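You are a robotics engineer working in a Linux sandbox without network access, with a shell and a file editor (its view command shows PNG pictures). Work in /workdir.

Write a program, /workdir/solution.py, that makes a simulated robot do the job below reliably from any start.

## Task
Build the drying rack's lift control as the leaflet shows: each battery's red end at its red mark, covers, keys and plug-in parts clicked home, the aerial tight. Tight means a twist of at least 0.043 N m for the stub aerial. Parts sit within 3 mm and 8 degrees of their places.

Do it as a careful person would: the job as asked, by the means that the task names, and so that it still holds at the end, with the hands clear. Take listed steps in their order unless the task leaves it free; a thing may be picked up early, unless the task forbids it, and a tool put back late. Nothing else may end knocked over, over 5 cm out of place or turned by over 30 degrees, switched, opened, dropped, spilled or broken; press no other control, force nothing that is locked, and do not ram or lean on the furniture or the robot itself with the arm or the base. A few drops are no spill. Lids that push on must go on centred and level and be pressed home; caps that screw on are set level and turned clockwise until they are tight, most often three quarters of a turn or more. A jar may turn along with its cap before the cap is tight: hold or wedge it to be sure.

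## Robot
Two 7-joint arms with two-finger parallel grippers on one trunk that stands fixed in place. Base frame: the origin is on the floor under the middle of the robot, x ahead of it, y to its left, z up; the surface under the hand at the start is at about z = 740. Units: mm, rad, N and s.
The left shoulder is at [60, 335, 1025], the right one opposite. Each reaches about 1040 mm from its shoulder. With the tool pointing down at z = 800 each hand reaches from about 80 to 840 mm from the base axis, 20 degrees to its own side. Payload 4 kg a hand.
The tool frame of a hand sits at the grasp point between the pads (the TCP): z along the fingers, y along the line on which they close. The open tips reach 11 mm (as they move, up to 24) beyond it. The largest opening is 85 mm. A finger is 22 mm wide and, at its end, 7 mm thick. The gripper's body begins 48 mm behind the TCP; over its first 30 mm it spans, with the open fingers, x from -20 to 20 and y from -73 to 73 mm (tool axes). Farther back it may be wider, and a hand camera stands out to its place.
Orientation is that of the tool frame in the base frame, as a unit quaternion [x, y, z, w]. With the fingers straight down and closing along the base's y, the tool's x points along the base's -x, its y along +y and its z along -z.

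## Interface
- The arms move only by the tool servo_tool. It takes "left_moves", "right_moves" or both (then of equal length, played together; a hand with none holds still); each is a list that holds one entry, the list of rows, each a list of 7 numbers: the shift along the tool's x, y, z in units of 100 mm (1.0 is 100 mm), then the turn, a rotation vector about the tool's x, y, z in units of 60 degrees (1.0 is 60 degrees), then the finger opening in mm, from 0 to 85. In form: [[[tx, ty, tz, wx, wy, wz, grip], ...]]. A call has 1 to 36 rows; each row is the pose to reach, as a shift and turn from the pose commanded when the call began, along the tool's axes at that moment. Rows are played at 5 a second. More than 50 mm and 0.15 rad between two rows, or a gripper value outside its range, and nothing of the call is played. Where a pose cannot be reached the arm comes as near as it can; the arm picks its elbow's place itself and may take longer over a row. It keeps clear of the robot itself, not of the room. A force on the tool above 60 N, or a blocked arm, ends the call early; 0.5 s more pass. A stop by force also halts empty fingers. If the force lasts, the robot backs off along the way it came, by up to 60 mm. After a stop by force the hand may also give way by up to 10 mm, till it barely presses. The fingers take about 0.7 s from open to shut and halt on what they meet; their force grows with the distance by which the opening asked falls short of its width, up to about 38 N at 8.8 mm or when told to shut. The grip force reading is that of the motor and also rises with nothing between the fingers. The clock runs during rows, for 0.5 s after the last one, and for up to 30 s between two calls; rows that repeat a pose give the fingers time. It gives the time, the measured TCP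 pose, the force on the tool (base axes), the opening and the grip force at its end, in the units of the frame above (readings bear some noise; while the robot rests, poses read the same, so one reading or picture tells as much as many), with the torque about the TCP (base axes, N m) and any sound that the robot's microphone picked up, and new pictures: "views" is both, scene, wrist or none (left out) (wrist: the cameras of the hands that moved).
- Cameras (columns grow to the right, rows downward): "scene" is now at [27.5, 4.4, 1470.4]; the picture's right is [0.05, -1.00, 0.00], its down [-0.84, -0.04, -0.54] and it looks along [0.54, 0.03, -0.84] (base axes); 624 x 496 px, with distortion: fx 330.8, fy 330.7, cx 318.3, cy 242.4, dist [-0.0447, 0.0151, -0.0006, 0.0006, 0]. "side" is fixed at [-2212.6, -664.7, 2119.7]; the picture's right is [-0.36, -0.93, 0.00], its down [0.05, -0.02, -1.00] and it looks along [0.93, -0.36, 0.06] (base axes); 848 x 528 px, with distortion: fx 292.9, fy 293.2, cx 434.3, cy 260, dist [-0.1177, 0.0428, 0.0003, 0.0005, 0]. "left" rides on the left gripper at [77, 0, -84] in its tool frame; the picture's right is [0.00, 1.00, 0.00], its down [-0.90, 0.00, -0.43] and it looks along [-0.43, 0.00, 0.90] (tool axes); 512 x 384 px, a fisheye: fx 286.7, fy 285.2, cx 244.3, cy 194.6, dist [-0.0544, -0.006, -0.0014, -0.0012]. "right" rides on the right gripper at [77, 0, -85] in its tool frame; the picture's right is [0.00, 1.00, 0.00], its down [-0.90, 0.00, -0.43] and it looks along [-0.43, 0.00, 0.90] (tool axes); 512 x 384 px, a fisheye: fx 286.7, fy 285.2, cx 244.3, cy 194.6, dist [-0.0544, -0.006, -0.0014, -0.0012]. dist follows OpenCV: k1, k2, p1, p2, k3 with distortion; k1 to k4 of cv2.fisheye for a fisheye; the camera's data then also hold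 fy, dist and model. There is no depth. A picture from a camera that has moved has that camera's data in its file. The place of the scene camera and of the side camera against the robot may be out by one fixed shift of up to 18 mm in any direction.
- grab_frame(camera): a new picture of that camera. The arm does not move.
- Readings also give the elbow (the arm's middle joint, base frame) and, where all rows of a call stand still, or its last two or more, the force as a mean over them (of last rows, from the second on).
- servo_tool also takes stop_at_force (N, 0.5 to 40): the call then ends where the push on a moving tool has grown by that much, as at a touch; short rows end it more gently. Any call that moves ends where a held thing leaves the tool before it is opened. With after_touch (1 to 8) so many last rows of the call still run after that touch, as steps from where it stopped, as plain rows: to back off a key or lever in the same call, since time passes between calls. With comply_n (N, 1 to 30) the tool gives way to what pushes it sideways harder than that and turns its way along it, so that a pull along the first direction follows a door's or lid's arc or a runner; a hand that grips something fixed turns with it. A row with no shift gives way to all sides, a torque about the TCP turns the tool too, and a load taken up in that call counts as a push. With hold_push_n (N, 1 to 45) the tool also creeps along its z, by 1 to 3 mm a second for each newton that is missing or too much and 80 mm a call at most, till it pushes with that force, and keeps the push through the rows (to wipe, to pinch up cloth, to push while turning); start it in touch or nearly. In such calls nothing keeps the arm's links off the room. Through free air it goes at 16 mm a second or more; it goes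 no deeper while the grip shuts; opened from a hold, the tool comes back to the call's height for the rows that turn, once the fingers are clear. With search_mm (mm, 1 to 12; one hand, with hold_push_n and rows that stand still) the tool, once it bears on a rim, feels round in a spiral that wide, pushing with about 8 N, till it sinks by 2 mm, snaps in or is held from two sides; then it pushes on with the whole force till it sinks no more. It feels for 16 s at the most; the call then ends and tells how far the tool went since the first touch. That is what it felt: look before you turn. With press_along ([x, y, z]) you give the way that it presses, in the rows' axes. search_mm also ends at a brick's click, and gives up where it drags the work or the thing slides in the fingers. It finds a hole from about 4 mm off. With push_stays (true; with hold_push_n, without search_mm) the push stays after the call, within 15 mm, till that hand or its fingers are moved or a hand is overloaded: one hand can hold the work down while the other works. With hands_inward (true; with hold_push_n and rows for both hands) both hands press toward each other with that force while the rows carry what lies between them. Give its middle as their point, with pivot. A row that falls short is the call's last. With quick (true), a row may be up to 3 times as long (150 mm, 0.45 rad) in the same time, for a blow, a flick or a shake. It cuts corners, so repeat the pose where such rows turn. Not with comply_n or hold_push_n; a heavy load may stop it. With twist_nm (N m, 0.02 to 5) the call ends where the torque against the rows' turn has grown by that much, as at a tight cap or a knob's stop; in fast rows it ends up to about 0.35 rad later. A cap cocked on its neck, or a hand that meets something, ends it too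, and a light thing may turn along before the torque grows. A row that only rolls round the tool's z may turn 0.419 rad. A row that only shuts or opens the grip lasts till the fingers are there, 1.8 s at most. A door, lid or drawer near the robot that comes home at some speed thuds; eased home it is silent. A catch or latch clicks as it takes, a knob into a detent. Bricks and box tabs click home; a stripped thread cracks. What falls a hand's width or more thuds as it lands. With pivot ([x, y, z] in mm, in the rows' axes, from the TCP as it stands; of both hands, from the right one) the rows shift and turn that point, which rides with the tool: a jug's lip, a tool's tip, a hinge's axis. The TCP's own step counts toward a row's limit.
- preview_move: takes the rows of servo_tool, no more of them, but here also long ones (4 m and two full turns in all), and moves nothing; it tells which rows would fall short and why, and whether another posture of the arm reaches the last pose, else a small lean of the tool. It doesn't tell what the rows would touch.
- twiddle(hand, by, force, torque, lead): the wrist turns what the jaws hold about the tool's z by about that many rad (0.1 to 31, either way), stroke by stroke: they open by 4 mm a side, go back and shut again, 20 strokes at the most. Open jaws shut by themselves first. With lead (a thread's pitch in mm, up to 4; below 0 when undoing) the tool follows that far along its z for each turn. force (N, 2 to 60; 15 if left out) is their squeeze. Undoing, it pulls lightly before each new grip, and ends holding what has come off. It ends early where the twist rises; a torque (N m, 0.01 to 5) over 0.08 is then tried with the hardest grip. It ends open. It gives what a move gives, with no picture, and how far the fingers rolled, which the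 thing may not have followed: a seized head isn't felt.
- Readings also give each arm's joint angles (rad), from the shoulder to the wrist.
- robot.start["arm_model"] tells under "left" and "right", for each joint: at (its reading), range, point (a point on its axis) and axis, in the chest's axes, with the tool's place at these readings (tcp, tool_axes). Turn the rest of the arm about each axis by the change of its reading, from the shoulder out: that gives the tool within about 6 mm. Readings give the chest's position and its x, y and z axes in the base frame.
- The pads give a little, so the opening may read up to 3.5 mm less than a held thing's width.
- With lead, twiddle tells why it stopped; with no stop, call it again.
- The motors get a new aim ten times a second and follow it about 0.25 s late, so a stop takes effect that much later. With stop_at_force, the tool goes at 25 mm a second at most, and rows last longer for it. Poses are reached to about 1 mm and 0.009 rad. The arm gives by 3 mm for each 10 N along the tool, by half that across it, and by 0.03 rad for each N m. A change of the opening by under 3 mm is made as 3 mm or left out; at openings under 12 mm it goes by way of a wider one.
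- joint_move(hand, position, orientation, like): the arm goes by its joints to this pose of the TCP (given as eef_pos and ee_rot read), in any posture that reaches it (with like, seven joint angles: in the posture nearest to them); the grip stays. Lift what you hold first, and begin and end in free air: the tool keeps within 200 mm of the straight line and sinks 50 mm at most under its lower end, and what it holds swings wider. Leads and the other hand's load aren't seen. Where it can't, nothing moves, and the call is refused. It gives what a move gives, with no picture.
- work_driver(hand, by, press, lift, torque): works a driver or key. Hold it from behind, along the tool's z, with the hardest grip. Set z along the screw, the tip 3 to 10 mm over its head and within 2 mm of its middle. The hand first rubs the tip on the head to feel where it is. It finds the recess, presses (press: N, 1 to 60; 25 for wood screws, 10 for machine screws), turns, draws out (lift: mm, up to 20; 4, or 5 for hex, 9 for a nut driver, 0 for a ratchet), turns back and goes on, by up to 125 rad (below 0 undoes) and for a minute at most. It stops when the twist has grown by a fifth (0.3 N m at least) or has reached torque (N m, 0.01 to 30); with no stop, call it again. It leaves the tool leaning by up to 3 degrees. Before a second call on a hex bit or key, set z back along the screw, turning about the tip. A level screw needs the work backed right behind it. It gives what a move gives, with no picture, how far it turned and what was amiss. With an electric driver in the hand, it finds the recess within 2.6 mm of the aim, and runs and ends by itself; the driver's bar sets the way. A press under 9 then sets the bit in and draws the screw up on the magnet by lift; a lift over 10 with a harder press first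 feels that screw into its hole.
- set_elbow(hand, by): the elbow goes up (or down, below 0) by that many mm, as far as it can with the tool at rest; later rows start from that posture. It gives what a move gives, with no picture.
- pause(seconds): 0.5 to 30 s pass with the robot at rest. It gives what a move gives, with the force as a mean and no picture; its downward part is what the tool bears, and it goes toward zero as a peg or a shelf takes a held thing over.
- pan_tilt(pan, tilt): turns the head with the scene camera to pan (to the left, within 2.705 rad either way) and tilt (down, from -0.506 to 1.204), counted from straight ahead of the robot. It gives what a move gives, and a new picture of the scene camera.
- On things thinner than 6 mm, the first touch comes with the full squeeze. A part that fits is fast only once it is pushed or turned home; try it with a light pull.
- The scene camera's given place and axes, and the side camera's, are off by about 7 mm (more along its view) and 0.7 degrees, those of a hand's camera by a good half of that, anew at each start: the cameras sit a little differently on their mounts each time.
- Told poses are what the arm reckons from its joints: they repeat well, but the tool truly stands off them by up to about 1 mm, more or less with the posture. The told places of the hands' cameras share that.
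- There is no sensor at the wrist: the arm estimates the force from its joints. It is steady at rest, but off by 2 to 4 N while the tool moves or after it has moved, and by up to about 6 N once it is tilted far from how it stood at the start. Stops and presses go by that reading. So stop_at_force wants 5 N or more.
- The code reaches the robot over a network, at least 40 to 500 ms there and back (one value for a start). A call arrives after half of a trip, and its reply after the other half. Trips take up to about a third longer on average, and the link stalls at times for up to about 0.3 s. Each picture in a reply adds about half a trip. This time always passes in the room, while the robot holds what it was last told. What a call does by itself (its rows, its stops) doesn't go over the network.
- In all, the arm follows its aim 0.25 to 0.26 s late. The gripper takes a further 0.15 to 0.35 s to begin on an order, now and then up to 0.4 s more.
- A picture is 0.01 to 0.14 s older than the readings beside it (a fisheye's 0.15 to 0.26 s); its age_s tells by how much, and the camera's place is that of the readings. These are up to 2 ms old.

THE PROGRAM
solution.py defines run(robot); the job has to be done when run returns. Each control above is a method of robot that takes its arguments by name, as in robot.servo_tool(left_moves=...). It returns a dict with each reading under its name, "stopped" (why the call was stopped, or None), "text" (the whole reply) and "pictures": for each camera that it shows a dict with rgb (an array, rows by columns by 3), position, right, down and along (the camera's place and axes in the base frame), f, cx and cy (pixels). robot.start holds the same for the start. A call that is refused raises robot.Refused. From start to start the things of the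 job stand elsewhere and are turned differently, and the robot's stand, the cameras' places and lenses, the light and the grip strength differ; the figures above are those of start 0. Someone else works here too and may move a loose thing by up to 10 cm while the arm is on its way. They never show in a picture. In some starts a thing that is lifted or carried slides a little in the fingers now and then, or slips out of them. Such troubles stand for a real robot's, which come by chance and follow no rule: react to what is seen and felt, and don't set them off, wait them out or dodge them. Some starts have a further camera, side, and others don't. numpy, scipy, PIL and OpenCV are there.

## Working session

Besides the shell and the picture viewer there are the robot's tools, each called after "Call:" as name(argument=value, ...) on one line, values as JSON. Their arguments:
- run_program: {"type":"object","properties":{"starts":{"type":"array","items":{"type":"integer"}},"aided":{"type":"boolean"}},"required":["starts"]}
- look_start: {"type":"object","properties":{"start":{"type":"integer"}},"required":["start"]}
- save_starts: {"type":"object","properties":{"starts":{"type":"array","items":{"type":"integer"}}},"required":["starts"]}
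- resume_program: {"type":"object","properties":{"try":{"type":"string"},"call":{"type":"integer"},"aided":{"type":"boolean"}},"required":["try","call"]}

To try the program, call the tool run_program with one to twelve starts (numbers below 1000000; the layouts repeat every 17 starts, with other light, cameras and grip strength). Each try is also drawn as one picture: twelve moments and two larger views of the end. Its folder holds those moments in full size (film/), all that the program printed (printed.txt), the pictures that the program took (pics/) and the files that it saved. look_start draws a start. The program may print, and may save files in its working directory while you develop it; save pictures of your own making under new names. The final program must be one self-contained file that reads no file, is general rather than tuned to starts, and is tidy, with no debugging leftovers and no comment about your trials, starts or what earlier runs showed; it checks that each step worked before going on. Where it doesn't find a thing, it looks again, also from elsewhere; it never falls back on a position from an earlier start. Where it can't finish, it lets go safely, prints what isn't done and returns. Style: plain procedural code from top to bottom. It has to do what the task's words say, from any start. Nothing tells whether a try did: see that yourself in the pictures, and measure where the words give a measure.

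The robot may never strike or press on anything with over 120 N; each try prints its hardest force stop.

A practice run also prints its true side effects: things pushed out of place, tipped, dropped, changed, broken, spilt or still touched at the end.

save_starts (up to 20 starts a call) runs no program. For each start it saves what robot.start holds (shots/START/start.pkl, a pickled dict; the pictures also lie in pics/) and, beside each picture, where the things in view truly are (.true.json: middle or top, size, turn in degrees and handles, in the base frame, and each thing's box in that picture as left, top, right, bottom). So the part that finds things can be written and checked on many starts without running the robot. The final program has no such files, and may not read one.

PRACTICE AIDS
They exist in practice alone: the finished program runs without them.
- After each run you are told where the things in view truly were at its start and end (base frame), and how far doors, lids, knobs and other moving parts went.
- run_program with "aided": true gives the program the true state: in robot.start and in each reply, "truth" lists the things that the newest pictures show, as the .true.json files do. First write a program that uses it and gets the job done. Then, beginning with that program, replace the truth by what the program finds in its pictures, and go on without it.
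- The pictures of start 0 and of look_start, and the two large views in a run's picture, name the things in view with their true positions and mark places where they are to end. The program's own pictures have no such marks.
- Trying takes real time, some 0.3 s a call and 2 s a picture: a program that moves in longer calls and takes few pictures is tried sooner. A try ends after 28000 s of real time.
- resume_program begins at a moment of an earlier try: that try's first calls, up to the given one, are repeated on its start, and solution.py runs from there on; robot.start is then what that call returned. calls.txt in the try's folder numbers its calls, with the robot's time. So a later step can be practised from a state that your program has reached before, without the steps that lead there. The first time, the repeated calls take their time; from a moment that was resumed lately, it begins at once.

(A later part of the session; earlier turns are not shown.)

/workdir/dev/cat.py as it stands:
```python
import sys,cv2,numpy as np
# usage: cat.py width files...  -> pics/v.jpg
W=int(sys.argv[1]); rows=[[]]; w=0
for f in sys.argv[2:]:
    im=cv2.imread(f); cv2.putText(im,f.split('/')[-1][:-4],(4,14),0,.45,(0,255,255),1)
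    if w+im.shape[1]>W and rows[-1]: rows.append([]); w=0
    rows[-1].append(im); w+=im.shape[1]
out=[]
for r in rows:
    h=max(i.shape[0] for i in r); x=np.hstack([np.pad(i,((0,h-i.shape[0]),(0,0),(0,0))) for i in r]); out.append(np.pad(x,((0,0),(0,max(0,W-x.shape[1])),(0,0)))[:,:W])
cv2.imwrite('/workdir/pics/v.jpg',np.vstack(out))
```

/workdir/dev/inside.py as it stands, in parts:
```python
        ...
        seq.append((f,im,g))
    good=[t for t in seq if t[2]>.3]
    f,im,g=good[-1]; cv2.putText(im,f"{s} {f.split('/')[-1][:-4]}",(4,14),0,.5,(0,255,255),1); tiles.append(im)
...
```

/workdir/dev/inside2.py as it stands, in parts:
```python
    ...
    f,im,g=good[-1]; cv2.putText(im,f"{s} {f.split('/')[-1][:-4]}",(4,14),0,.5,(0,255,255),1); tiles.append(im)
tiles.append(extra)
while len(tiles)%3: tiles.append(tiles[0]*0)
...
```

Call:
run_program(starts=[147,148,149,150,151,152,153,154,155,156,157,158])

```text
start 147: the program ran to its end; ended at 1801 s after 767 calls; force stops 0; side effects: none; picture: runs/067_start147/film.png
truly, at the start (base frame, mm): control back shell middle [547.0, -41.0, 748.0], turned -51.0 degrees; battery middle [390.0, 141.0, 747.0], turned -139.0 degrees; battery middle [485.0, 218.0, 747.0], turned 39.0 degrees; circuit board middle [328.0, 37.0, 759.0], turned 57.0 degrees; radio module middle [366.0, -59.0, 745.0], turned -119.0 degrees; buzzer middle [567.0, -189.0, 745.0], turned 33.0 degrees; control face plate middle [457.0, -103.0, 749.0], turned 141.0 degrees; battery cover middle [687.0, -204.0, 749.0], turned 131.0 degrees; dimmer wheel middle [610.0, -333.0, 747.0], turned -106.0 degrees; stub aerial middle [586.0, -240.0, 748.0], turned 118.0 degrees; green key cap middle [374.0, -130.0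, 748.0], turned -158.0 degrees; red key cap middle [650.0, -130.0, 748.0], turned -51.0 degrees; blue key cap middle [611.0, -168.0, 748.0], turned -109.0 degrees; yellow key cap middle [673.0, -56.0, 748.0], turned 56.0 degrees; control leaflet middle [678.0, 70.0, 887.0], turned -45.0 degrees; battery rest middle [444.0, 118.0, 743.0], turned -45.0 degrees
truly, at the end (base frame, mm): control back shell middle [546.0, -41.0, 748.0], turned -53.0 degrees; circuit board middle [567.0, -69.0, 763.0], turned -53.0 degrees; radio module middle [573.0, -55.0, 758.0], turned 126.0 degrees; buzzer middle [590.0, -78.0, 758.0], turned 114.0 degrees; control face plate middle [567.0, -69.0, 759.0], turned -53.0 degrees; battery cover middle [507.0, 11.0, 759.0], turned 127.0 degrees; dimmer wheel middle [605.0, -99.0, 776.0], turned -90.0 degrees; stub aerial middle [554.0, -29.0, 792.0], turned 128.0 degrees; green key cap middle [537.0, -47.0, 769.0], turned 127.0 degrees; red key cap middle [551.0, -66.0, 769.0], turned 37.0 degrees; blue key cap middle [565.0, -85.0, 769.0], turned 37.0 degrees; yellow key cap middle [580.0, -105.0, 769.0], turned 36.0 degrees; battery rest middle [444.0, 118.0, 743.0], turned -45.0 degrees; board rest middle [384.0, 34.0, 744.0], turned -35.0 degrees; large gear middle [732.0, -336.0, 744.0], turned -45.0 degrees; guide roller middle [757.0, -438.0, 753.0], turned -45.0 degrees
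Trying again, as the board is not where it was.
Trying again, as the board slipped out.
The lift control is built.

start 148: the program ran to its end; ended at 1457 s after 644 calls; force stops 0; side effects: none; picture: runs/067_start148/film.png
truly, at the start (base frame, mm): control back shell middle [672.0, 44.0, 748.0], turned -39.0 degrees; battery middle [530.0, 245.0, 747.0], turned -130.0 degrees; battery middle [641.0, 202.0, 747.0], turned 110.0 degrees; circuit board middle [428.0, 102.0, 760.0], turned 91.0 degrees; radio module middle [712.0, 113.0, 745.0], turned -140.0 degrees; buzzer middle [559.0, 295.0, 745.0], turned 160.0 degrees; control face plate middle [538.0, 7.0, 749.0], turned 180.0 degrees; battery cover middle [782.0, -87.0, 749.0], turned -35.0 degrees; dimmer wheel middle [739.0, -191.0, 747.0], turned 19.0 degrees; stub aerial middle [696.0, -131.0, 748.0], turned 148.0 degrees; green key cap middle [618.0, -71.0, 748.0], turned -146.0 degrees; red key cap middle [671.0, -180.0, 748.0], turned -104.0 degrees; blue key cap middle [741.0, -267.0, 748.0], turned 85.0 degrees; yellow key cap middle [656.0, -96.0, 748.0], turned -58.0 degrees; board rest middle [451.0, 138.0, 744.0], turned -45.0 degrees; battery rest middle [573.0, 187.0, 743.0], turned -47.0 degrees
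truly, at the end (base frame, mm): control back shell middle [674.0, 43.0, 748.0], turned -43.0 degrees; circuit board middle [700.0, 18.0, 763.0], turned -43.0 degrees; control face plate middle [700.0, 19.0, 759.0], turned -43.0 degrees; battery cover middle [626.0, 87.0, 759.0], turned -42.0 degrees; dimmer wheel middle [743.0, -4.0, 776.0], turned 100.0 degrees; stub aerial middle [679.0, 55.0, 792.0], turned -121.0 degrees; green key cap middle [666.0, 34.0, 769.0], turned -42.0 degrees; red key cap middle [683.0, 18.0, 769.0], turned -132.0 degrees; blue key cap middle [701.0, 2.0, 769.0], turned -43.0 degrees; yellow key cap middle [719.0, -14.0, 769.0], turned -133.0 degrees; board rest middle [450.0, 138.0, 744.0], turned -45.0 degrees; battery rest middle [573.0, 187.0, 743.0], turned -47.0 degrees
The lift control is built.

start 149: the program ran to its end; ended at 1528 s after 696 calls; force stops 0; side effects: none; picture: runs/067_start149/film.png
truly, at the start (base frame, mm): control back shell middle [562.0, 95.0, 748.0], turned -45.0 degrees; battery middle [382.0, 262.0, 747.0], turned -19.0 degrees; battery middle [490.0, 228.0, 747.0], turned -31.0 degrees; circuit board middle [374.0, 67.0, 758.0], turned -60.0 degrees; radio module middle [324.0, 119.0, 745.0], turned -47.0 degrees; buzzer middle [544.0, 211.0, 745.0], turned -136.0 degrees; control face plate middle [510.0, -55.0, 749.0], turned -50.0 degrees; battery cover middle [683.0, -11.0, 749.0], turned -134.0 degrees; dimmer wheel middle [630.0, -51.0, 747.0], turned -33.0 degrees; stub aerial middle [640.0, -124.0, 748.0], turned -148.0 degrees; green key cap middle [706.0, -252.0, 748.0], turned 29.0 degrees; red key cap middle [645.0, -258.0, 748.0], turned -141.0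 degrees; blue key cap middle [850.0, -33.0, 748.0], turned -131.0 degrees; yellow key cap middle [544.0, 24.0, 748.0], turned -138.0 degrees; control leaflet middle [678.0, 211.0, 887.0], turned -45.0 degrees; battery rest middle [444.0, 260.0, 743.0], turned -44.0 degrees
truly, at the end (base frame, mm): control back shell middle [565.0, 96.0, 748.0], turned -50.0 degrees; circuit board middle [588.0, 68.0, 763.0], turned -51.0 degrees; control face plate middle [588.0, 69.0, 759.0], turned -51.0 degrees; battery cover middle [524.0, 146.0, 759.0], turned -51.0 degrees; dimmer wheel middle [627.0, 40.0, 776.0], turned 36.0 degrees; stub aerial middle [572.0, 107.0, 792.0], turned 8.0 degrees; green key cap middle [556.0, 89.0, 769.0], turned -51.0 degrees; red key cap middle [571.0, 70.0, 769.0], turned -51.0 degrees; blue key cap middle [587.0, 52.0, 769.0], turned -50.0 degrees; yellow key cap middle [602.0, 33.0, 769.0], turned -51.0 degrees; battery rest middle [444.0, 260.0, 743.0], turned -44.0 degrees; board rest middle [378.0, 180.0, 744.0], turned -45.0 degrees; control leaflet middle [678.0, 211.0, 887.0], turned -45.0 degrees; large gear middle [732.0, -194.0, 744.0], turned -45.0 degrees
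The lift control is built.

start 150: the program ran to its end; ended at 1734 s after 645 calls; force stops 0; side effects: none; picture: runs/067_start150/film.png
truly, at the start (base frame, mm): control back shell middle [562.0, 25.0, 748.0], turned -45.0 degrees; battery middle [383.0, 210.0, 747.0], turned 61.0 degrees; battery middle [471.0, 210.0, 750.0], turned 140.0 degrees; circuit board middle [371.0, 72.0, 762.0], turned -64.0 degrees; radio module middle [349.0, 51.0, 745.0], turned 8.0 degrees; buzzer middle [337.0, 7.0, 745.0], turned -52.0 degrees; control face plate middle [507.0, -78.0, 749.0], turned 90.0 degrees; battery cover middle [728.0, -74.0, 749.0], turned -73.0 degrees; dimmer wheel middle [644.0, -156.0, 747.0], turned 95.0 degrees; stub aerial middle [596.0, -195.0, 748.0], turned -142.0 degrees; green key cap middle [667.0, -194.0, 748.0], turned -45.0 degrees; red key cap middle [367.0, -26.0, 748.0], turned 129.0 degrees; blue key cap middle [442.0, 145.0, 748.0], turned -93.0 degrees; yellow key cap middle [650.0, 39.0, 748.0], turned 81.0 degrees; control leaflet middle [708.0, 119.0, 887.0], turned -44.0 degrees; battery rest middle [468.0, 248.0, 743.0], turned -55.0 degrees
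truly, at the end (base frame, mm): control back shell middle [563.0, 26.0, 748.0], turned -47.0 degrees; circuit board middle [587.0, 1.0, 763.0], turned -47.0 degrees; control face plate middle [587.0, 1.0, 759.0], turned -47.0 degrees; battery cover middle [518.0, 74.0, 759.0], turned -46.0 degrees; dimmer wheel middle [628.0, -25.0, 776.0], turned 143.0 degrees; stub aerial middle [569.0, 38.0, 792.0], turned -161.0 degrees; green key cap middle [554.0, 19.0, 769.0], turned -137.0 degrees; red key cap middle [571.0, 2.0, 769.0], turned 134.0 degrees; blue key cap middle [587.0, -16.0, 769.0], turned 133.0 degrees; yellow key cap middle [603.0, -33.0, 769.0], turned -47.0 degrees; battery rest middle [467.0, 247.0, 743.0], turned -55.0 degrees; board rest middle [376.0, 107.0, 744.0], turned -45.0 degrees; large gear middle [732.0, -265.0, 744.0], turned -45.0 degrees; control leaflet middle [708.0, 119.0, 887.0], turned -44.0 degrees; guide roller middle [757.0, -368.0, 753.0], turned -45.0 degrees
Trying again, as the radio is not where it was.
The lift control is built.

start 151: the program ran to its end; ended at 2079 s after 918 calls; force stops 0; side effects: none; picture: runs/067_start151/film.png
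truly, at the start (base frame, mm): control back shell middle [662.0, 51.0, 748.0], turned 144.0 degrees; battery middle [476.0, 198.0, 751.0], turned -43.0 degrees; battery middle [561.0, 308.0, 747.0], turned -60.0 degrees; circuit board middle [422.0, 108.0, 761.0], turned 140.0 degrees; radio module middle [379.0, 57.0, 745.0], turned 167.0 degrees; buzzer middle [547.0, 148.0, 745.0], turned -160.0 degrees; control face plate middle [564.0, -114.0, 749.0], turned -45.0 degrees; battery cover middle [754.0, -101.0, 749.0], turned -45.0 degrees; dimmer wheel middle [764.0, -180.0, 747.0], turned 139.0 degrees; stub aerial middle [645.0, -53.0, 748.0], turned 108.0 degrees; green key cap middle [691.0, -198.0, 748.0], turned -180.0 degrees; red key cap middle [711.0, -290.0, 748.0], turned -173.0 degrees; blue key cap middle [589.0, -22.0, 748.0], turned -105.0 degrees; yellow key cap middle [705.0, -135.0, 748.0], turned -132.0 degrees; battery rest middle [491.0, 214.0, 743.0], turned -43.0 degrees; board rest middle [445.0, 111.0, 744.0], turned -50.0 degrees
truly, at the end (base frame, mm): control back shell middle [666.0, 54.0, 748.0], turned 142.0 degrees; circuit board middle [639.0, 76.0, 763.0], turned 142.0 degrees; control face plate middle [639.0, 75.0, 759.0], turned 142.0 degrees; battery cover middle [718.0, 13.0, 759.0], turned -39.0 degrees; dimmer wheel middle [594.0, 95.0, 776.0], turned -133.0 degrees; stub aerial middle [662.0, 41.0, 792.0], turned 164.0 degrees; green key cap middle [674.0, 62.0, 769.0], turned 52.0 degrees; red key cap middle [655.0, 77.0, 769.0], turned 52.0 degrees; blue key cap middle [636.0, 92.0, 769.0], turned -38.0 degrees; yellow key cap middle [618.0, 107.0, 769.0], turned -128.0 degrees; battery rest middle [491.0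, 214.0, 743.0], turned -43.0 degrees; board rest middle [445.0, 111.0, 744.0], turned -50.0 degrees
Trying again, as the battery is not where it was.
Trying again, as the plate slipped out.
Trying again, as the green slipped out.
The lift control is built.

start 152: the program ran to its end; ended at 1407 s after 649 calls; force stops 0; side effects: none; picture: runs/067_start152/film.png
truly, at the start (base frame, mm): control back shell middle [584.0, 54.0, 748.0], turned -47.0 degrees; battery middle [504.0, 172.0, 747.0], turned 41.0 degrees; battery middle [479.0, 258.0, 751.0], turned -50.0 degrees; circuit board middle [379.0, 74.0, 753.0], turned 76.0 degrees; radio module middle [546.0, 208.0, 745.0], turned -63.0 degrees; buzzer middle [315.0, 146.0, 745.0], turned 10.0 degrees; control face plate middle [516.0, -59.0, 749.0], turned -42.0 degrees; battery cover middle [763.0, -70.0, 749.0], turned -34.0 degrees; dimmer wheel middle [733.0, -323.0, 747.0], turned -8.0 degrees; stub aerial middle [681.0, -37.0, 748.0], turned -173.0 degrees; green key cap middle [633.0, -165.0, 748.0], turned 130.0 degrees; red key cap middle [611.0, 119.0, 748.0], turned -139.0 degrees; blue key cap middle [575.0, -34.0, 748.0], turned 127.0 degrees; yellow key cap middle [575.0, -145.0, 748.0], turned -95.0 degrees; control leaflet middle [717.0, 171.0, 887.0], turned -46.0 degrees; battery rest middle [462.0, 243.0, 743.0], turned -50.0 degrees
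truly, at the end (base frame, mm): control back shell middle [590.0, 58.0, 748.0], turned -44.0 degrees; circuit board middle [615.0, 33.0, 763.0], turned -44.0 degrees; radio module middle [618.0, 47.0, 758.0], turned -44.0 degrees; buzzer middle [639.0, 27.0, 758.0], turned 68.0 degrees; control face plate middle [615.0, 33.0, 759.0], turned -44.0 degrees; battery cover middle [543.0, 103.0, 759.0], turned -44.0 degrees; dimmer wheel middle [657.0, 9.0, 776.0], turned 67.0 degrees; stub aerial middle [595.0, 69.0, 792.0], turned 15.0 degrees; green key cap middle [581.0, 49.0, 769.0], turned 46.0 degrees; red key cap middle [598.0, 33.0, 769.0], turned -44.0 degrees; blue key cap middle [615.0, 16.0, 769.0], turned -134.0 degrees; yellow key cap middle [633.0, -1.0, 769.0], turned -44.0 degrees; battery rest middle [463.0, 244.0, 743.0], turned -50.0 degrees; board rest middle [414.0, 145.0, 744.0], turned -45.0 degrees; control leaflet middle [717.0, 171.0, 887.0], turned -46.0 degrees
The lift control is built.

start 153: the program ran to its end; ended at 1986 s after 764 calls; force stops 0; side effects: none; picture: runs/067_start153/film.png
truly, at the start (base frame, mm): control back shell middle [583.0, 55.0, 748.0], turned -52.0 degrees; battery middle [371.0, 180.0, 747.0], turned 112.0 degrees; battery middle [501.0, 151.0, 747.0], turned 48.0 degrees; circuit board middle [327.0, 49.0, 753.0], turned -59.0 degrees; radio module middle [442.0, -130.0, 745.0], turned -6.0 degrees; buzzer middle [385.0, -53.0, 745.0], turned 7.0 degrees; control face plate middle [486.0, -63.0, 749.0], turned -39.0 degrees; battery cover middle [743.0, -134.0, 749.0], turned 75.0 degrees; dimmer wheel middle [598.0, -154.0, 747.0], turned 104.0 degrees; stub aerial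 middle [642.0, -104.0, 748.0], turned 97.0 degrees; green key cap middle [455.0, 63.0, 748.0], turned 70.0 degrees; blue key cap middle [541.0, -172.0, 748.0], turned -97.0 degrees; yellow key cap middle [564.0, -251.0, 748.0], turned -38.0 degrees; battery rest middle [444.0, 189.0, 743.0], turned -45.0 degrees; control leaflet middle [678.0, 140.0, 887.0], turned -45.0 degrees; board rest middle [378.0, 109.0, 744.0], turned -44.0 degrees
truly, at the end (base frame, mm): control back shell middle [587.0, 55.0, 748.0], turned -54.0 degrees; circuit board middle [608.0, 27.0, 763.0], turned -54.0 degrees; radio module middle [613.0, 41.0, 758.0], turned -54.0 degrees; buzzer middle [630.0, 17.0, 758.0], turned 0.0 degrees; control face plate middle [607.0, 27.0, 759.0], turned -54.0 degrees; battery cover middle [549.0, 108.0, 759.0], turned 125.0 degrees; dimmer wheel middle [645.0, -4.0, 776.0], turned 155.0 degrees; stub aerial middle [595.0, 67.0, 792.0], turned 160.0 degrees; red key cap middle [592.0, 30.0, 769.0], turned 36.0 degrees; blue key cap middle [606.0, 10.0, 769.0], turned 125.0 degrees; yellow key cap middle [620.0, -9.0, 769.0], turned -145.0 degrees; battery rest middle [444.0, 189.0, 743.0], turned -45.0 degrees; board rest middle [377.0, 109.0, 744.0], turned -43.0 degrees; control leaflet middle [678.0, 140.0, 887.0], turned -45.0 degrees
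Trying again, as the battery slipped out.
Trying again, as the board slipped out.
The lift control is built.

start 154: the program ran to its end; ended at 1868 s after 913 calls; force stops 0; side effects: none; picture: runs/067_start154/film.png
truly, at the start (base frame, mm): control back shell middle [527.0, 60.0, 748.0], turned -45.0 degrees; battery middle [337.0, 222.0, 747.0], turned 38.0 degrees; battery middle [470.0, 192.0, 747.0], turned -147.0 degrees; circuit board middle [281.0, 107.0, 753.0], turned -151.0 degrees; radio module middle [476.0, -4.0, 745.0], turned -79.0 degrees; buzzer middle [432.0, 160.0, 745.0], turned -48.0 degrees; control face plate middle [527.0, -127.0, 749.0], turned -56.0 degrees; battery cover middle [667.0, -123.0, 749.0], turned -36.0 degrees; dimmer wheel middle [601.0, 77.0, 747.0], turned -34.0 degrees; stub aerial middle [650.0, -19.0, 748.0], turned 46.0 degrees; green key cap middle [407.0, 61.0, 748.0], turned -160.0 degrees; red key cap middle [694.0, -47.0, 748.0], turned 167.0 degrees; blue key cap middle [799.0, -67.0, 748.0], turned 127.0 degrees; yellow key cap middle [612.0, -240.0, 748.0], turned 3.0 degrees; control leaflet middle [642.0, 176.0, 887.0], turned -45.0 degrees; large gear middle [696.0, -230.0, 744.0], turned -45.0 degrees
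truly, at the end (base frame, mm): control back shell middle [532.0, 62.0, 748.0], turned -47.0 degrees; circuit board middle [556.0, 36.0, 763.0], turned -47.0 degrees; control face plate middle [556.0, 37.0, 759.0], turned -47.0 degrees; battery cover middle [487.0, 110.0, 759.0], turned 133.0 degrees; stub aerial middle [538.0, 74.0, 792.0], turned -142.0 degrees; green key cap middle [523.0, 55.0, 769.0], turned 133.0 degrees; red key cap middle [539.0, 37.0, 769.0], turned -47.0 degrees; blue key cap middle [556.0, 20.0, 769.0], turned -137.0 degrees; yellow key cap middle [572.0, 2.0, 769.0], turned -137.0 degrees; battery rest middle [408.0, 225.0, 743.0], turned -45.0 degrees; board rest middle [343.0, 145.0, 744.0], turned -45.0 degrees; control leaflet middle [642.0, 176.0, 887.0], turned -45.0 degrees
Trying again, as the green slipped out.
Trying again, as the blue slipped out.
The lift control is built.

start 155: the program ran to its end; ended at 1519 s after 684 calls; force stops 0; side effects: none; picture: runs/067_start155/film.png
truly, at the start (base frame, mm): control back shell middle [535.0, -33.0, 748.0], turned -47.0 degrees; battery middle [381.0, 192.0, 747.0], turned 88.0 degrees; battery middle [513.0, 86.0, 747.0], turned -31.0 degrees; circuit board middle [365.0, -42.0, 753.0], turned -118.0 degrees; radio module middle [226.0, 34.0, 745.0], turned -9.0 degrees; buzzer middle [289.0, 120.0, 745.0], turned -54.0 degrees; control face plate middle [459.0, -147.0, 749.0], turned 170.0 degrees; battery cover middle [700.0, -112.0, 749.0], turned -49.0 degrees; dimmer wheel middle [624.0, -332.0, 747.0], turned -146.0 degrees; stub aerial middle [677.0, -185.0, 748.0], turned 107.0 degrees; green key cap middle [616.0, -6.0, 748.0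], turned 53.0 degrees; red key cap middle [838.0, -79.0, 748.0], turned -158.0 degrees; blue key cap middle [460.0, 84.0, 748.0], turned -130.0 degrees; yellow key cap middle [618.0, -197.0, 748.0], turned -9.0 degrees; control leaflet middle [618.0, 131.0, 887.0], turned -45.0 degrees; battery rest middle [408.0, 154.0, 743.0], turned -45.0 degrees
truly, at the end (base frame, mm): control back shell middle [542.0, -32.0, 748.0], turned -48.0 degrees; circuit board middle [565.0, -58.0, 763.0], turned -48.0 degrees; control face plate middle [565.0, -58.0, 759.0], turned -48.0 degrees; battery cover middle [498.0, 16.0, 759.0], turned -48.0 degrees; dimmer wheel middle [606.0, -85.0, 776.0], turned -178.0 degrees; stub aerial middle [548.0, -20.0, 792.0], turned -173.0 degrees; green key cap middle [533.0, -39.0, 769.0], turned 42.0 degrees; red key cap middle [549.0, -57.0, 769.0], turned -138.0 degrees; blue key cap middle [565.0, -75.0, 769.0], turned -138.0 degrees; yellow key cap middle [581.0, -93.0, 769.0], turned -139.0 degrees; battery rest middle [408.0, 154.0, 743.0], turned -45.0 degrees; board rest middle [343.0, 74.0, 744.0], turned -45.0 degrees; control leaflet middle [618.0, 131.0, 887.0], turned -45.0 degrees; large gear middle [696.0, -301.0, 744.0], turned -45.0 degrees; guide roller middle [721.0, -403.0, 753.0], turned -45.0 degrees; thrust bush middle [771.0, -346.0, 744.0], turned -45.0 degrees
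The lift control is built.

start 156: the program ran to its end; ended at 1613 s after 593 calls; force stops 0; side effects: none; picture: runs/067_start156/film.png
truly, at the start (base frame, mm): control back shell middle [515.0, 20.0, 748.0], turned -90.0 degrees; battery middle [513.0, 228.0, 751.0], turned -101.0 degrees; battery middle [570.0, 246.0, 751.0], turned -143.0 degrees; circuit board middle [376.0, 228.0, 758.0], turned 52.0 degrees; radio module middle [439.0, 86.0, 745.0], turned -160.0 degrees; buzzer middle [364.0, 173.0, 745.0], turned 93.0 degrees; control face plate middle [376.0, -86.0, 749.0], turned -67.0 degrees; battery cover middle [548.0, -156.0, 749.0], turned 96.0 degrees; dimmer wheel middle [445.0, 135.0, 747.0], turned -156.0 degrees; stub aerial middle [499.0, -234.0, 748.0], turned -27.0 degrees; green key cap middle [573.0, -84.0, 748.0], turned 169.0 degrees; red key cap middle [456.0, -107.0, 748.0], turned -64.0 degrees; blue key cap middle [584.0, 165.0, 748.0], turned -105.0 degrees; yellow key cap middle [353.0, -216.0, 748.0], turned -63.0 degrees; board rest middle [445.0, 210.0, 744.0], turned -90.0 degrees; battery rest middle [535.0, 223.0, 743.0], turned -101.0 degrees
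truly, at the end (base frame, mm): control back shell middle [516.0, 20.0, 748.0], turned -93.0 degrees; circuit board middle [514.0, -14.0, 763.0], turned -93.0 degrees; control face plate middle [514.0, -14.0, 759.0], turned -93.0 degrees; battery cover middle [519.0, 86.0, 759.0], turned -94.0 degrees; dimmer wheel middle [523.0, -62.0, 776.0], turned 110.0 degrees; stub aerial middle [529.0, 25.0, 792.0], turned -29.0 degrees; green key cap middle [504.0, 23.0, 769.0], turned 86.0 degrees; red key cap middle [503.0, -1.0, 769.0], turned -93.0 degrees; blue key cap middle [502.0, -25.0, 769.0], turned 177.0 degrees; yellow key cap middle [500.0, -49.0, 769.0], turned -3.0 degrees; guide roller middle [375.0, -395.0, 753.0], turned -90.0 degrees; large gear middle [430.0, -305.0, 744.0], turned -90.0 degrees; thrust bush middle [450.0, -390.0, 744.0], turned -90.0 degrees; board rest middle [445.0, 210.0, 744.0], turned -90.0 degrees; cable drum middle [535.0, -305.0, 757.0], turned -90.0 degrees; pinion shaft middle [540.0, -390.0, 781.0], turned -90.0 degrees
Trying again, as the board slipped out.
The lift control is built.

start 157: the program ran to its end; ended at 1640 s after 732 calls; force stops 0; side effects: none; picture: runs/067_start157/film.png
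truly, at the start (base frame, mm): control back shell middle [616.0, 8.0, 748.0], turned -46.0 degrees; battery middle [523.0, 158.0, 751.0], turned -37.0 degrees; battery middle [550.0, 193.0, 751.0], turned -37.0 degrees; circuit board middle [418.0, 55.0, 760.0], turned -115.0 degrees; radio module middle [344.0, 109.0, 745.0], turned 22.0 degrees; buzzer middle [470.0, 198.0, 745.0], turned 57.0 degrees; control face plate middle [555.0, -97.0, 749.0], turned 119.0 degrees; battery cover middle [795.0, -163.0, 749.0], turned -156.0 degrees; dimmer wheel middle [694.0, -109.0, 747.0], turned -55.0 degrees; stub aerial middle [667.0, -180.0, 748.0], turned -80.0 degrees; green key cap middle [720.0, -218.0, 748.0], turned -113.0 degrees; red key cap middle [464.0, -22.0, 748.0], turned -122.0 degrees; blue key cap middle [503.0, -161.0, 748.0], turned 4.0 degrees; yellow key cap middle [667.0, -322.0, 748.0], turned 60.0 degrees; board rest middle [414.0, 74.0, 744.0], turned -45.0 degrees; battery rest middle [537.0, 175.0, 743.0], turned -37.0 degrees
truly, at the end (base frame, mm): control back shell middle [623.0, 11.0, 748.0], turned -49.0 degrees; control face plate middle [646.0, -15.0, 759.0], turned -49.0 degrees; battery cover middle [580.0, 60.0, 759.0], turned -49.0 degrees; dimmer wheel middle [687.0, -43.0, 776.0], turned -162.0 degrees; stub aerial middle [629.0, 23.0, 792.0], turned 53.0 degrees; green key cap middle [614.0, 4.0, 769.0], turned -139.0 degrees; red key cap middle [630.0, -14.0, 769.0], turned -139.0 degrees; blue key cap middle [646.0, -32.0, 769.0], turned -139.0 degrees; yellow key cap middle [662.0, -50.0, 769.0], turned -139.0 degrees; battery rest middle [539.0, 177.0, 743.0], turned -36.0 degrees; board rest middle [413.0, 74.0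, 744.0], turned -45.0 degrees; large gear middle [767.0, -301.0, 744.0], turned -45.0 degrees
Trying again, as the battery slipped out.
The lift control is built.

start 158: the program ran to its end; ended at 1546 s after 640 calls; force stops 0; side effects: none; picture: runs/067_start158/film.png
truly, at the start (base frame, mm): control back shell middle [552.0, -4.0, 748.0], turned -31.0 degrees; battery middle [378.0, 130.0, 751.0], turned -41.0 degrees; battery middle [469.0, 122.0, 747.0], turned 118.0 degrees; circuit board middle [272.0, 48.0, 758.0], turned 46.0 degrees; radio module middle [385.0, 225.0, 745.0], turned -140.0 degrees; buzzer middle [423.0, -42.0, 745.0], turned -94.0 degrees; control face plate middle [451.0, -112.0, 749.0], turned -129.0 degrees; battery cover middle [681.0, -147.0, 749.0], turned 86.0 degrees; dimmer wheel middle [549.0, -115.0, 747.0], turned 45.0 degrees; stub aerial middle [561.0, -188.0, 748.0], turned -142.0 degrees; green key cap middle [533.0, -264.0, 748.0], turned 75.0 degrees; red key cap middle [382.0, -63.0, 748.0], turned -39.0 degrees; blue key cap middle [649.0, -229.0, 748.0], turned 147.0 degrees; yellow key cap middle [423.0, 16.0, 748.0], turned -30.0 degrees; control leaflet middle [636.0, 120.0, 887.0], turned -45.0 degrees; battery rest middle [393.0, 147.0, 743.0], turned -41.0 degrees
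truly, at the end (base frame, mm): control back shell middle [554.0, -4.0, 748.0], turned -35.0 degrees; circuit board middle [582.0, -24.0, 763.0], turned -35.0 degrees; control face plate middle [583.0, -24.0, 759.0], turned -35.0 degrees; battery cover middle [500.0, 34.0, 759.0], turned -35.0 degrees; dimmer wheel middle [628.0, -41.0, 776.0], turned 178.0 degrees; stub aerial middle [557.0, 9.0, 792.0], turned 165.0 degrees; green key cap middle [546.0, -13.0, 769.0], turned 55.0 degrees; red key cap middle [566.0, -27.0, 769.0], turned -35.0 degrees; blue key cap middle [585.0, -40.0, 769.0], turned -35.0 degrees; battery rest middle [393.0, 147.0, 743.0], turned -41.0 degrees; board rest middle [343.0, 74.0, 744.0], turned -45.0 degrees; large gear middle [696.0, -301.0, 744.0], turned -45.0 degrees; control leaflet middle [636.0, 120.0, 887.0], turned -45.0 degrees; thrust bush middle [771.0, -346.0, 744.0], turned -45.0 degrees
Trying again, as the yellow is not where it was.
The lift control is built.
```

```bash
cd /workdir; cmp solution.py runs/067_start147/solution.py && echo identical; export OMP_NUM_THREADS=1
sed -e 's/^tiles.append(extra)$//' dev/inside2.py > dev/inside4.py
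E="147:546,-41,-53 148:674,43,-43 149:565,96,-50 150:563,26,-47 151:666,54,142 152:590,58,-44 153:587,55,-54 154:532,62,-47 155:542,-32,-48 156:516,20,-93 157:623,11,-49 158:554,-4,-35"
python3 dev/inside4.py 067 $E && cp pics/v.jpg pics/inside067.jpg
F=""; for s in 147 148 149 150 151 152 153 154 155 156 157 158; do F="$F $(ls runs/067_start$s/pics/*.png | sort -V | tail -1)"; done; F="$F $(ls runs/067_start154/pics/*.png | sort -V | tail -7 | head -4)"; python3 dev/cat.py 2048 $F; cp pics/v.jpg pics/last067.jpg
```

```text
identical
```

View /workdir/pics/inside067.jpg

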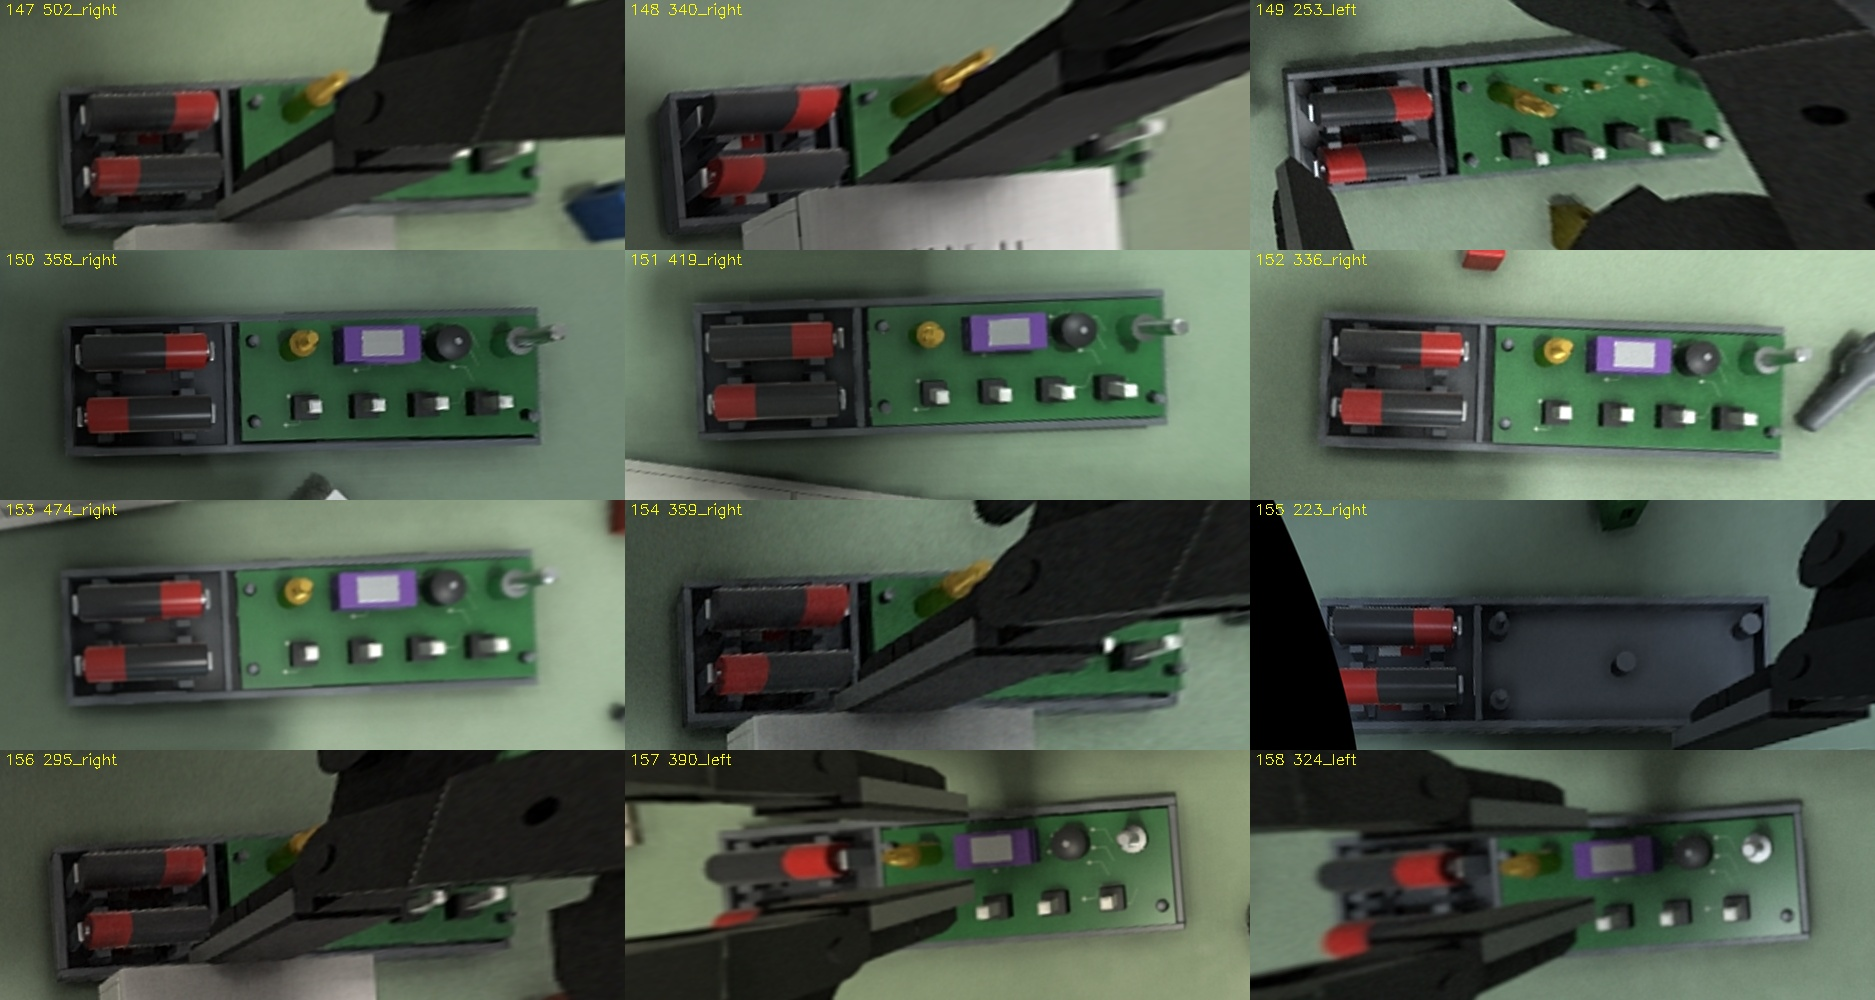

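View /workdir/pics/last067.jpg

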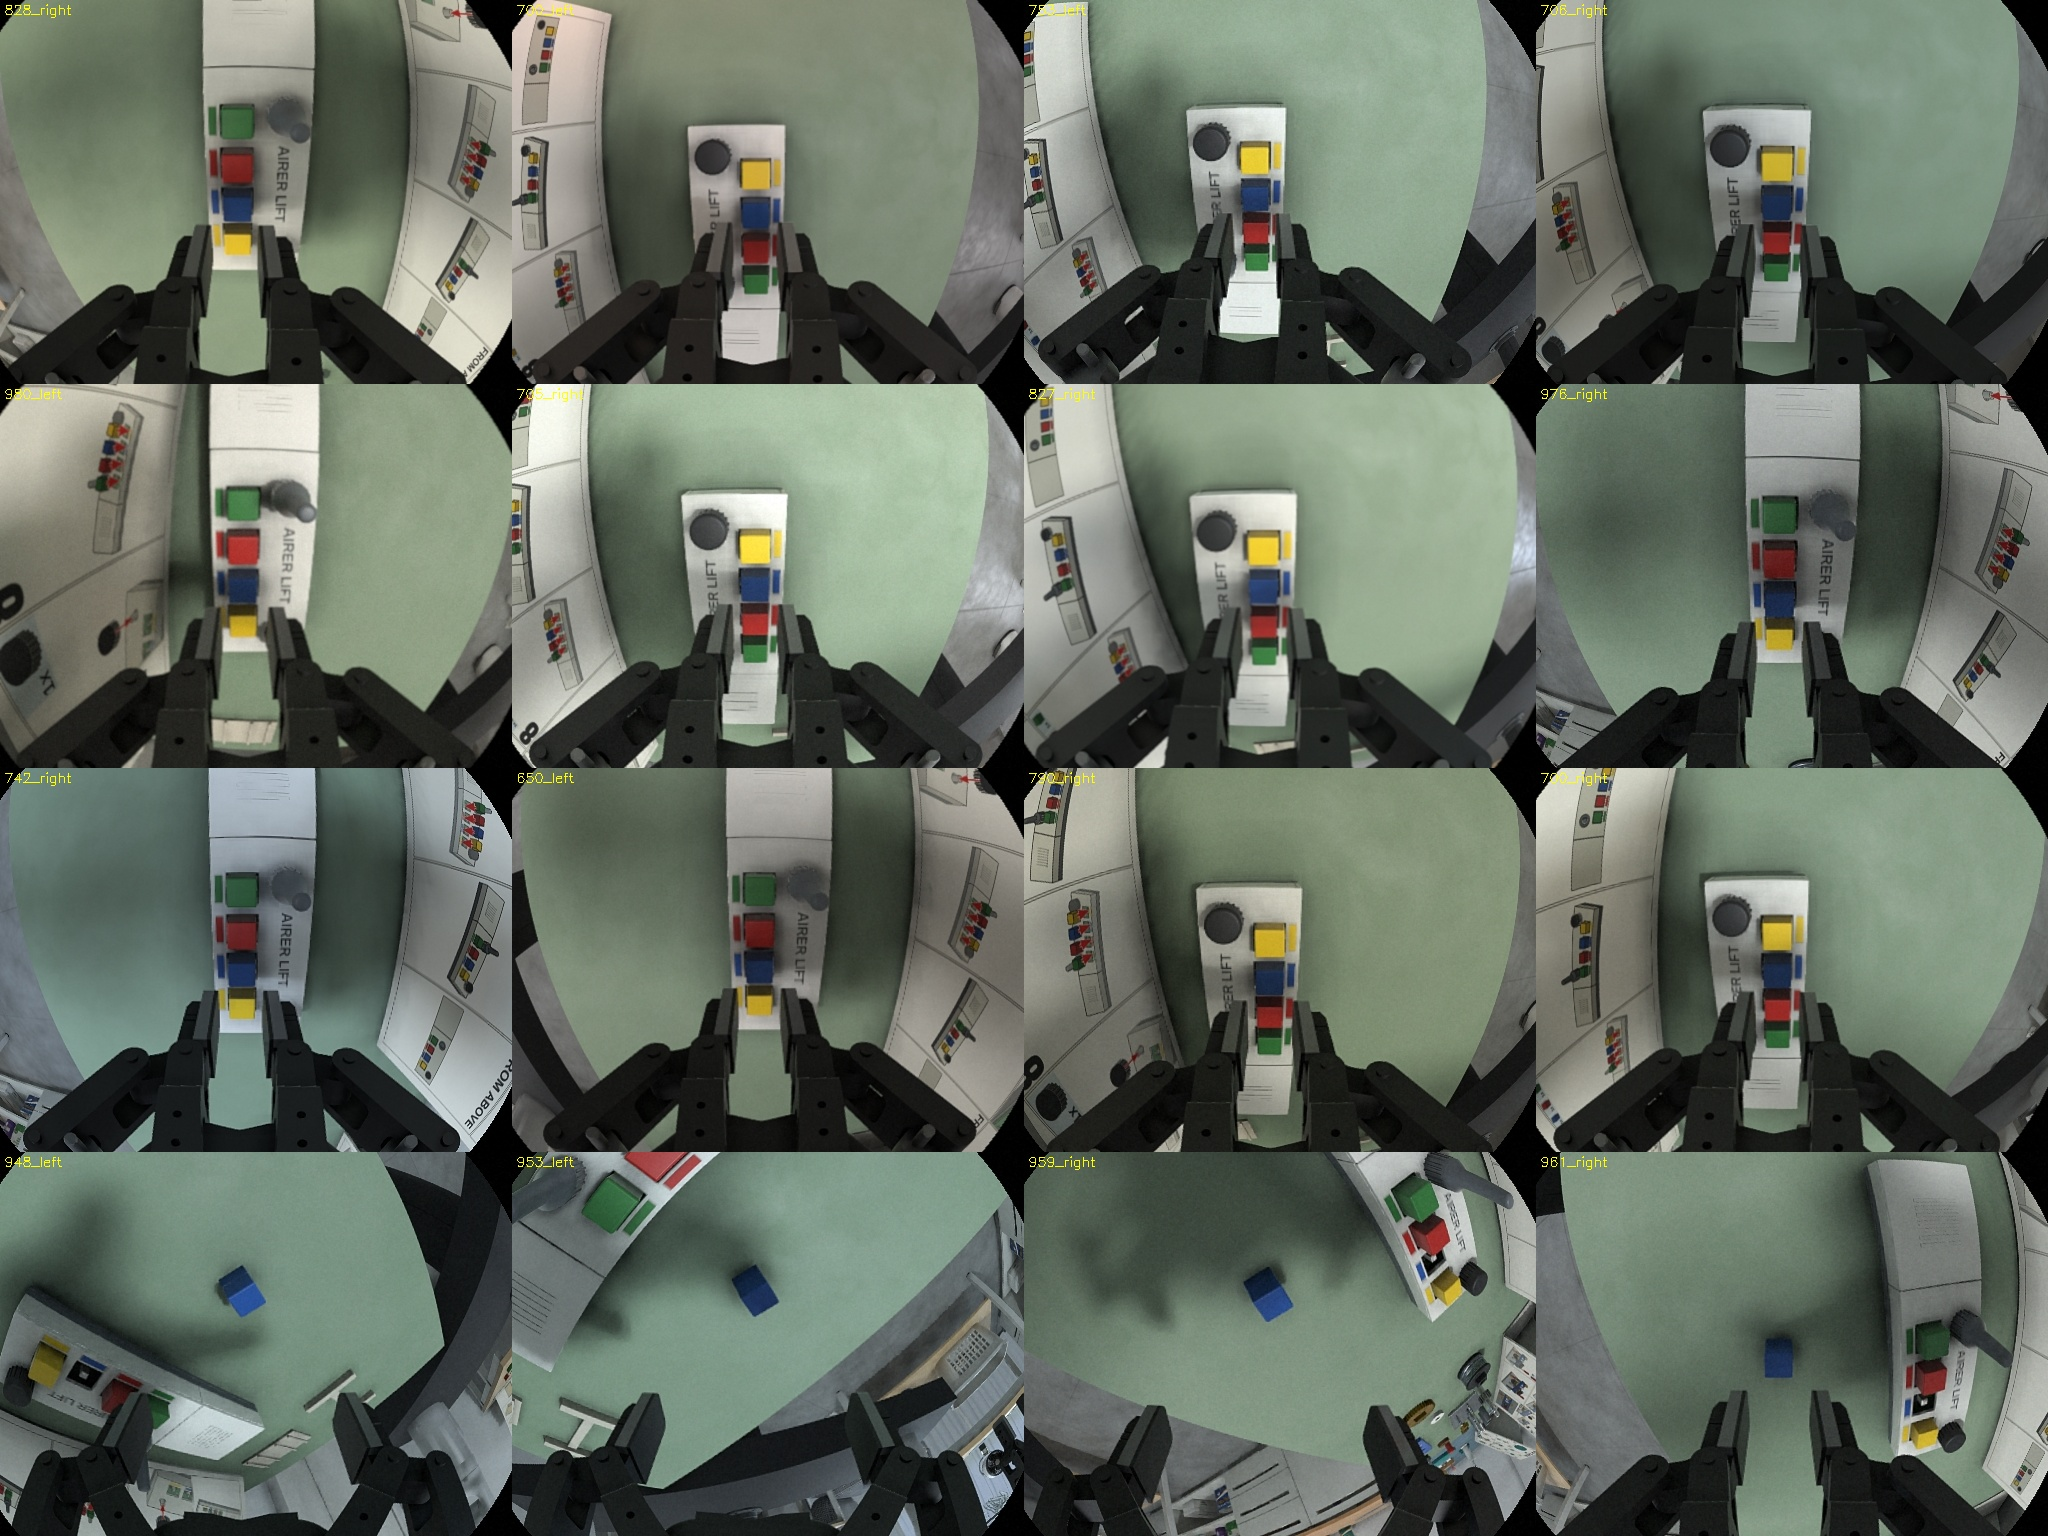

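```bash
cd /workdir; export OMP_NUM_THREADS=1; sed "s/good=\[t for t in seq if t\[2\]>.3\]/good=[t for t in seq if t[2]>.3 and int(t[0].split('\/')[-1].split('_')[0])<420]/" dev/inside.py > dev/inside5.py; python3 dev/inside5.py 067 148:674,43,-43 149:565,96,-50 154:532,62,-47 155:542,-32,-48 156:516,20,-93; echo slips: $(cat runs/051_*/printed.txt runs/067_*/printed.txt | grep -c "slipped out") in $(grep -l "slipped out" runs/051_*/printed.txt runs/067_*/printed.txt | wc -l); echo misses: $(cat runs/051_*/printed.txt runs/067_*/printed.txt | grep -c "missed"); grep -L "is built" runs/051_*/printed.txt runs/067_*/printed.txt; head -20 solution.py
```

```text
slips: 12 in 8
misses: 4
"""Builds the lift control of the drying rack as its leaflet shows.

Frames are 4 x 4 matrices, lengths mm, angles degrees.  Things are found with
the hand cameras and located by fitting the edges of small solid models.
"""
from contextlib import suppress
from functools import cache
from heapq import heappop, heappush
from itertools import cycle, islice, product
from types import SimpleNamespace

import cv2
import numpy as np
from numpy.linalg import inv, norm
from scipy.spatial.transform import Rotation

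HANDS = ("left", "right")
SIDE = {"left": 1, "right": -1}
UP = np.array([0.0, 0.0, 1.0])
DOWN = np.diag([-1.0, 1.0, -1.0])
```

View /workdir/pics/v.jpg

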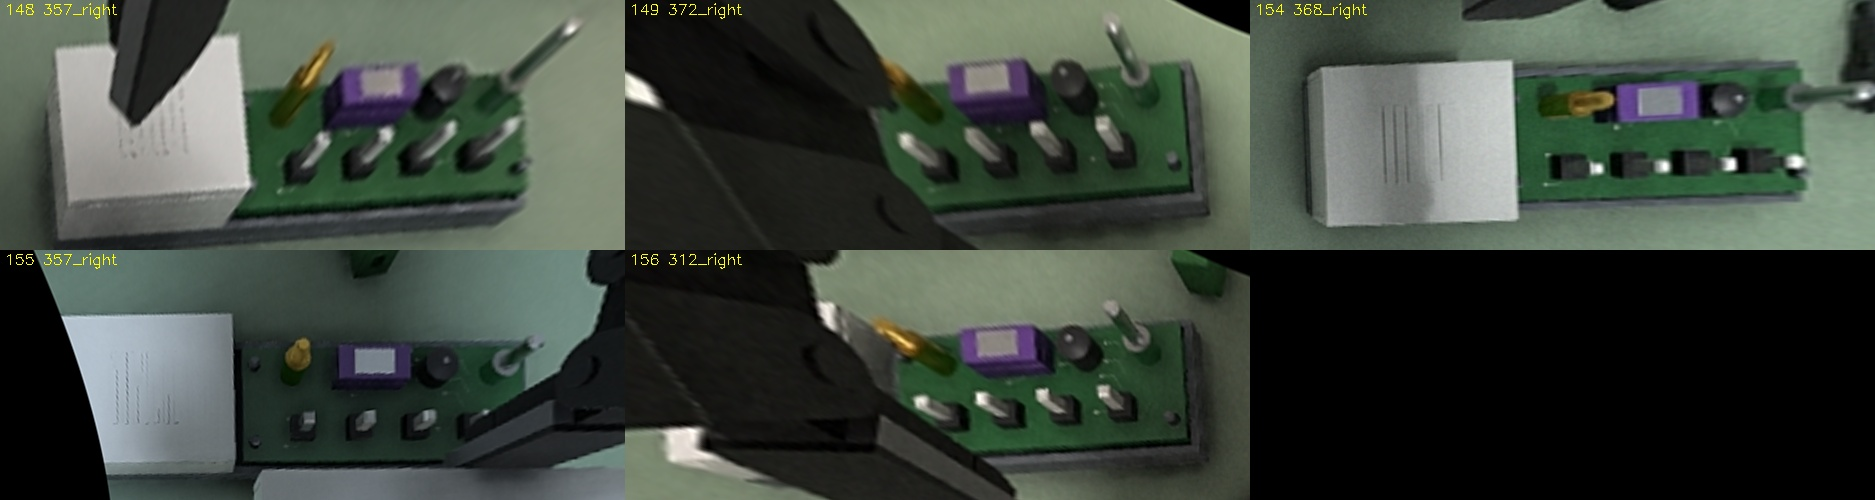

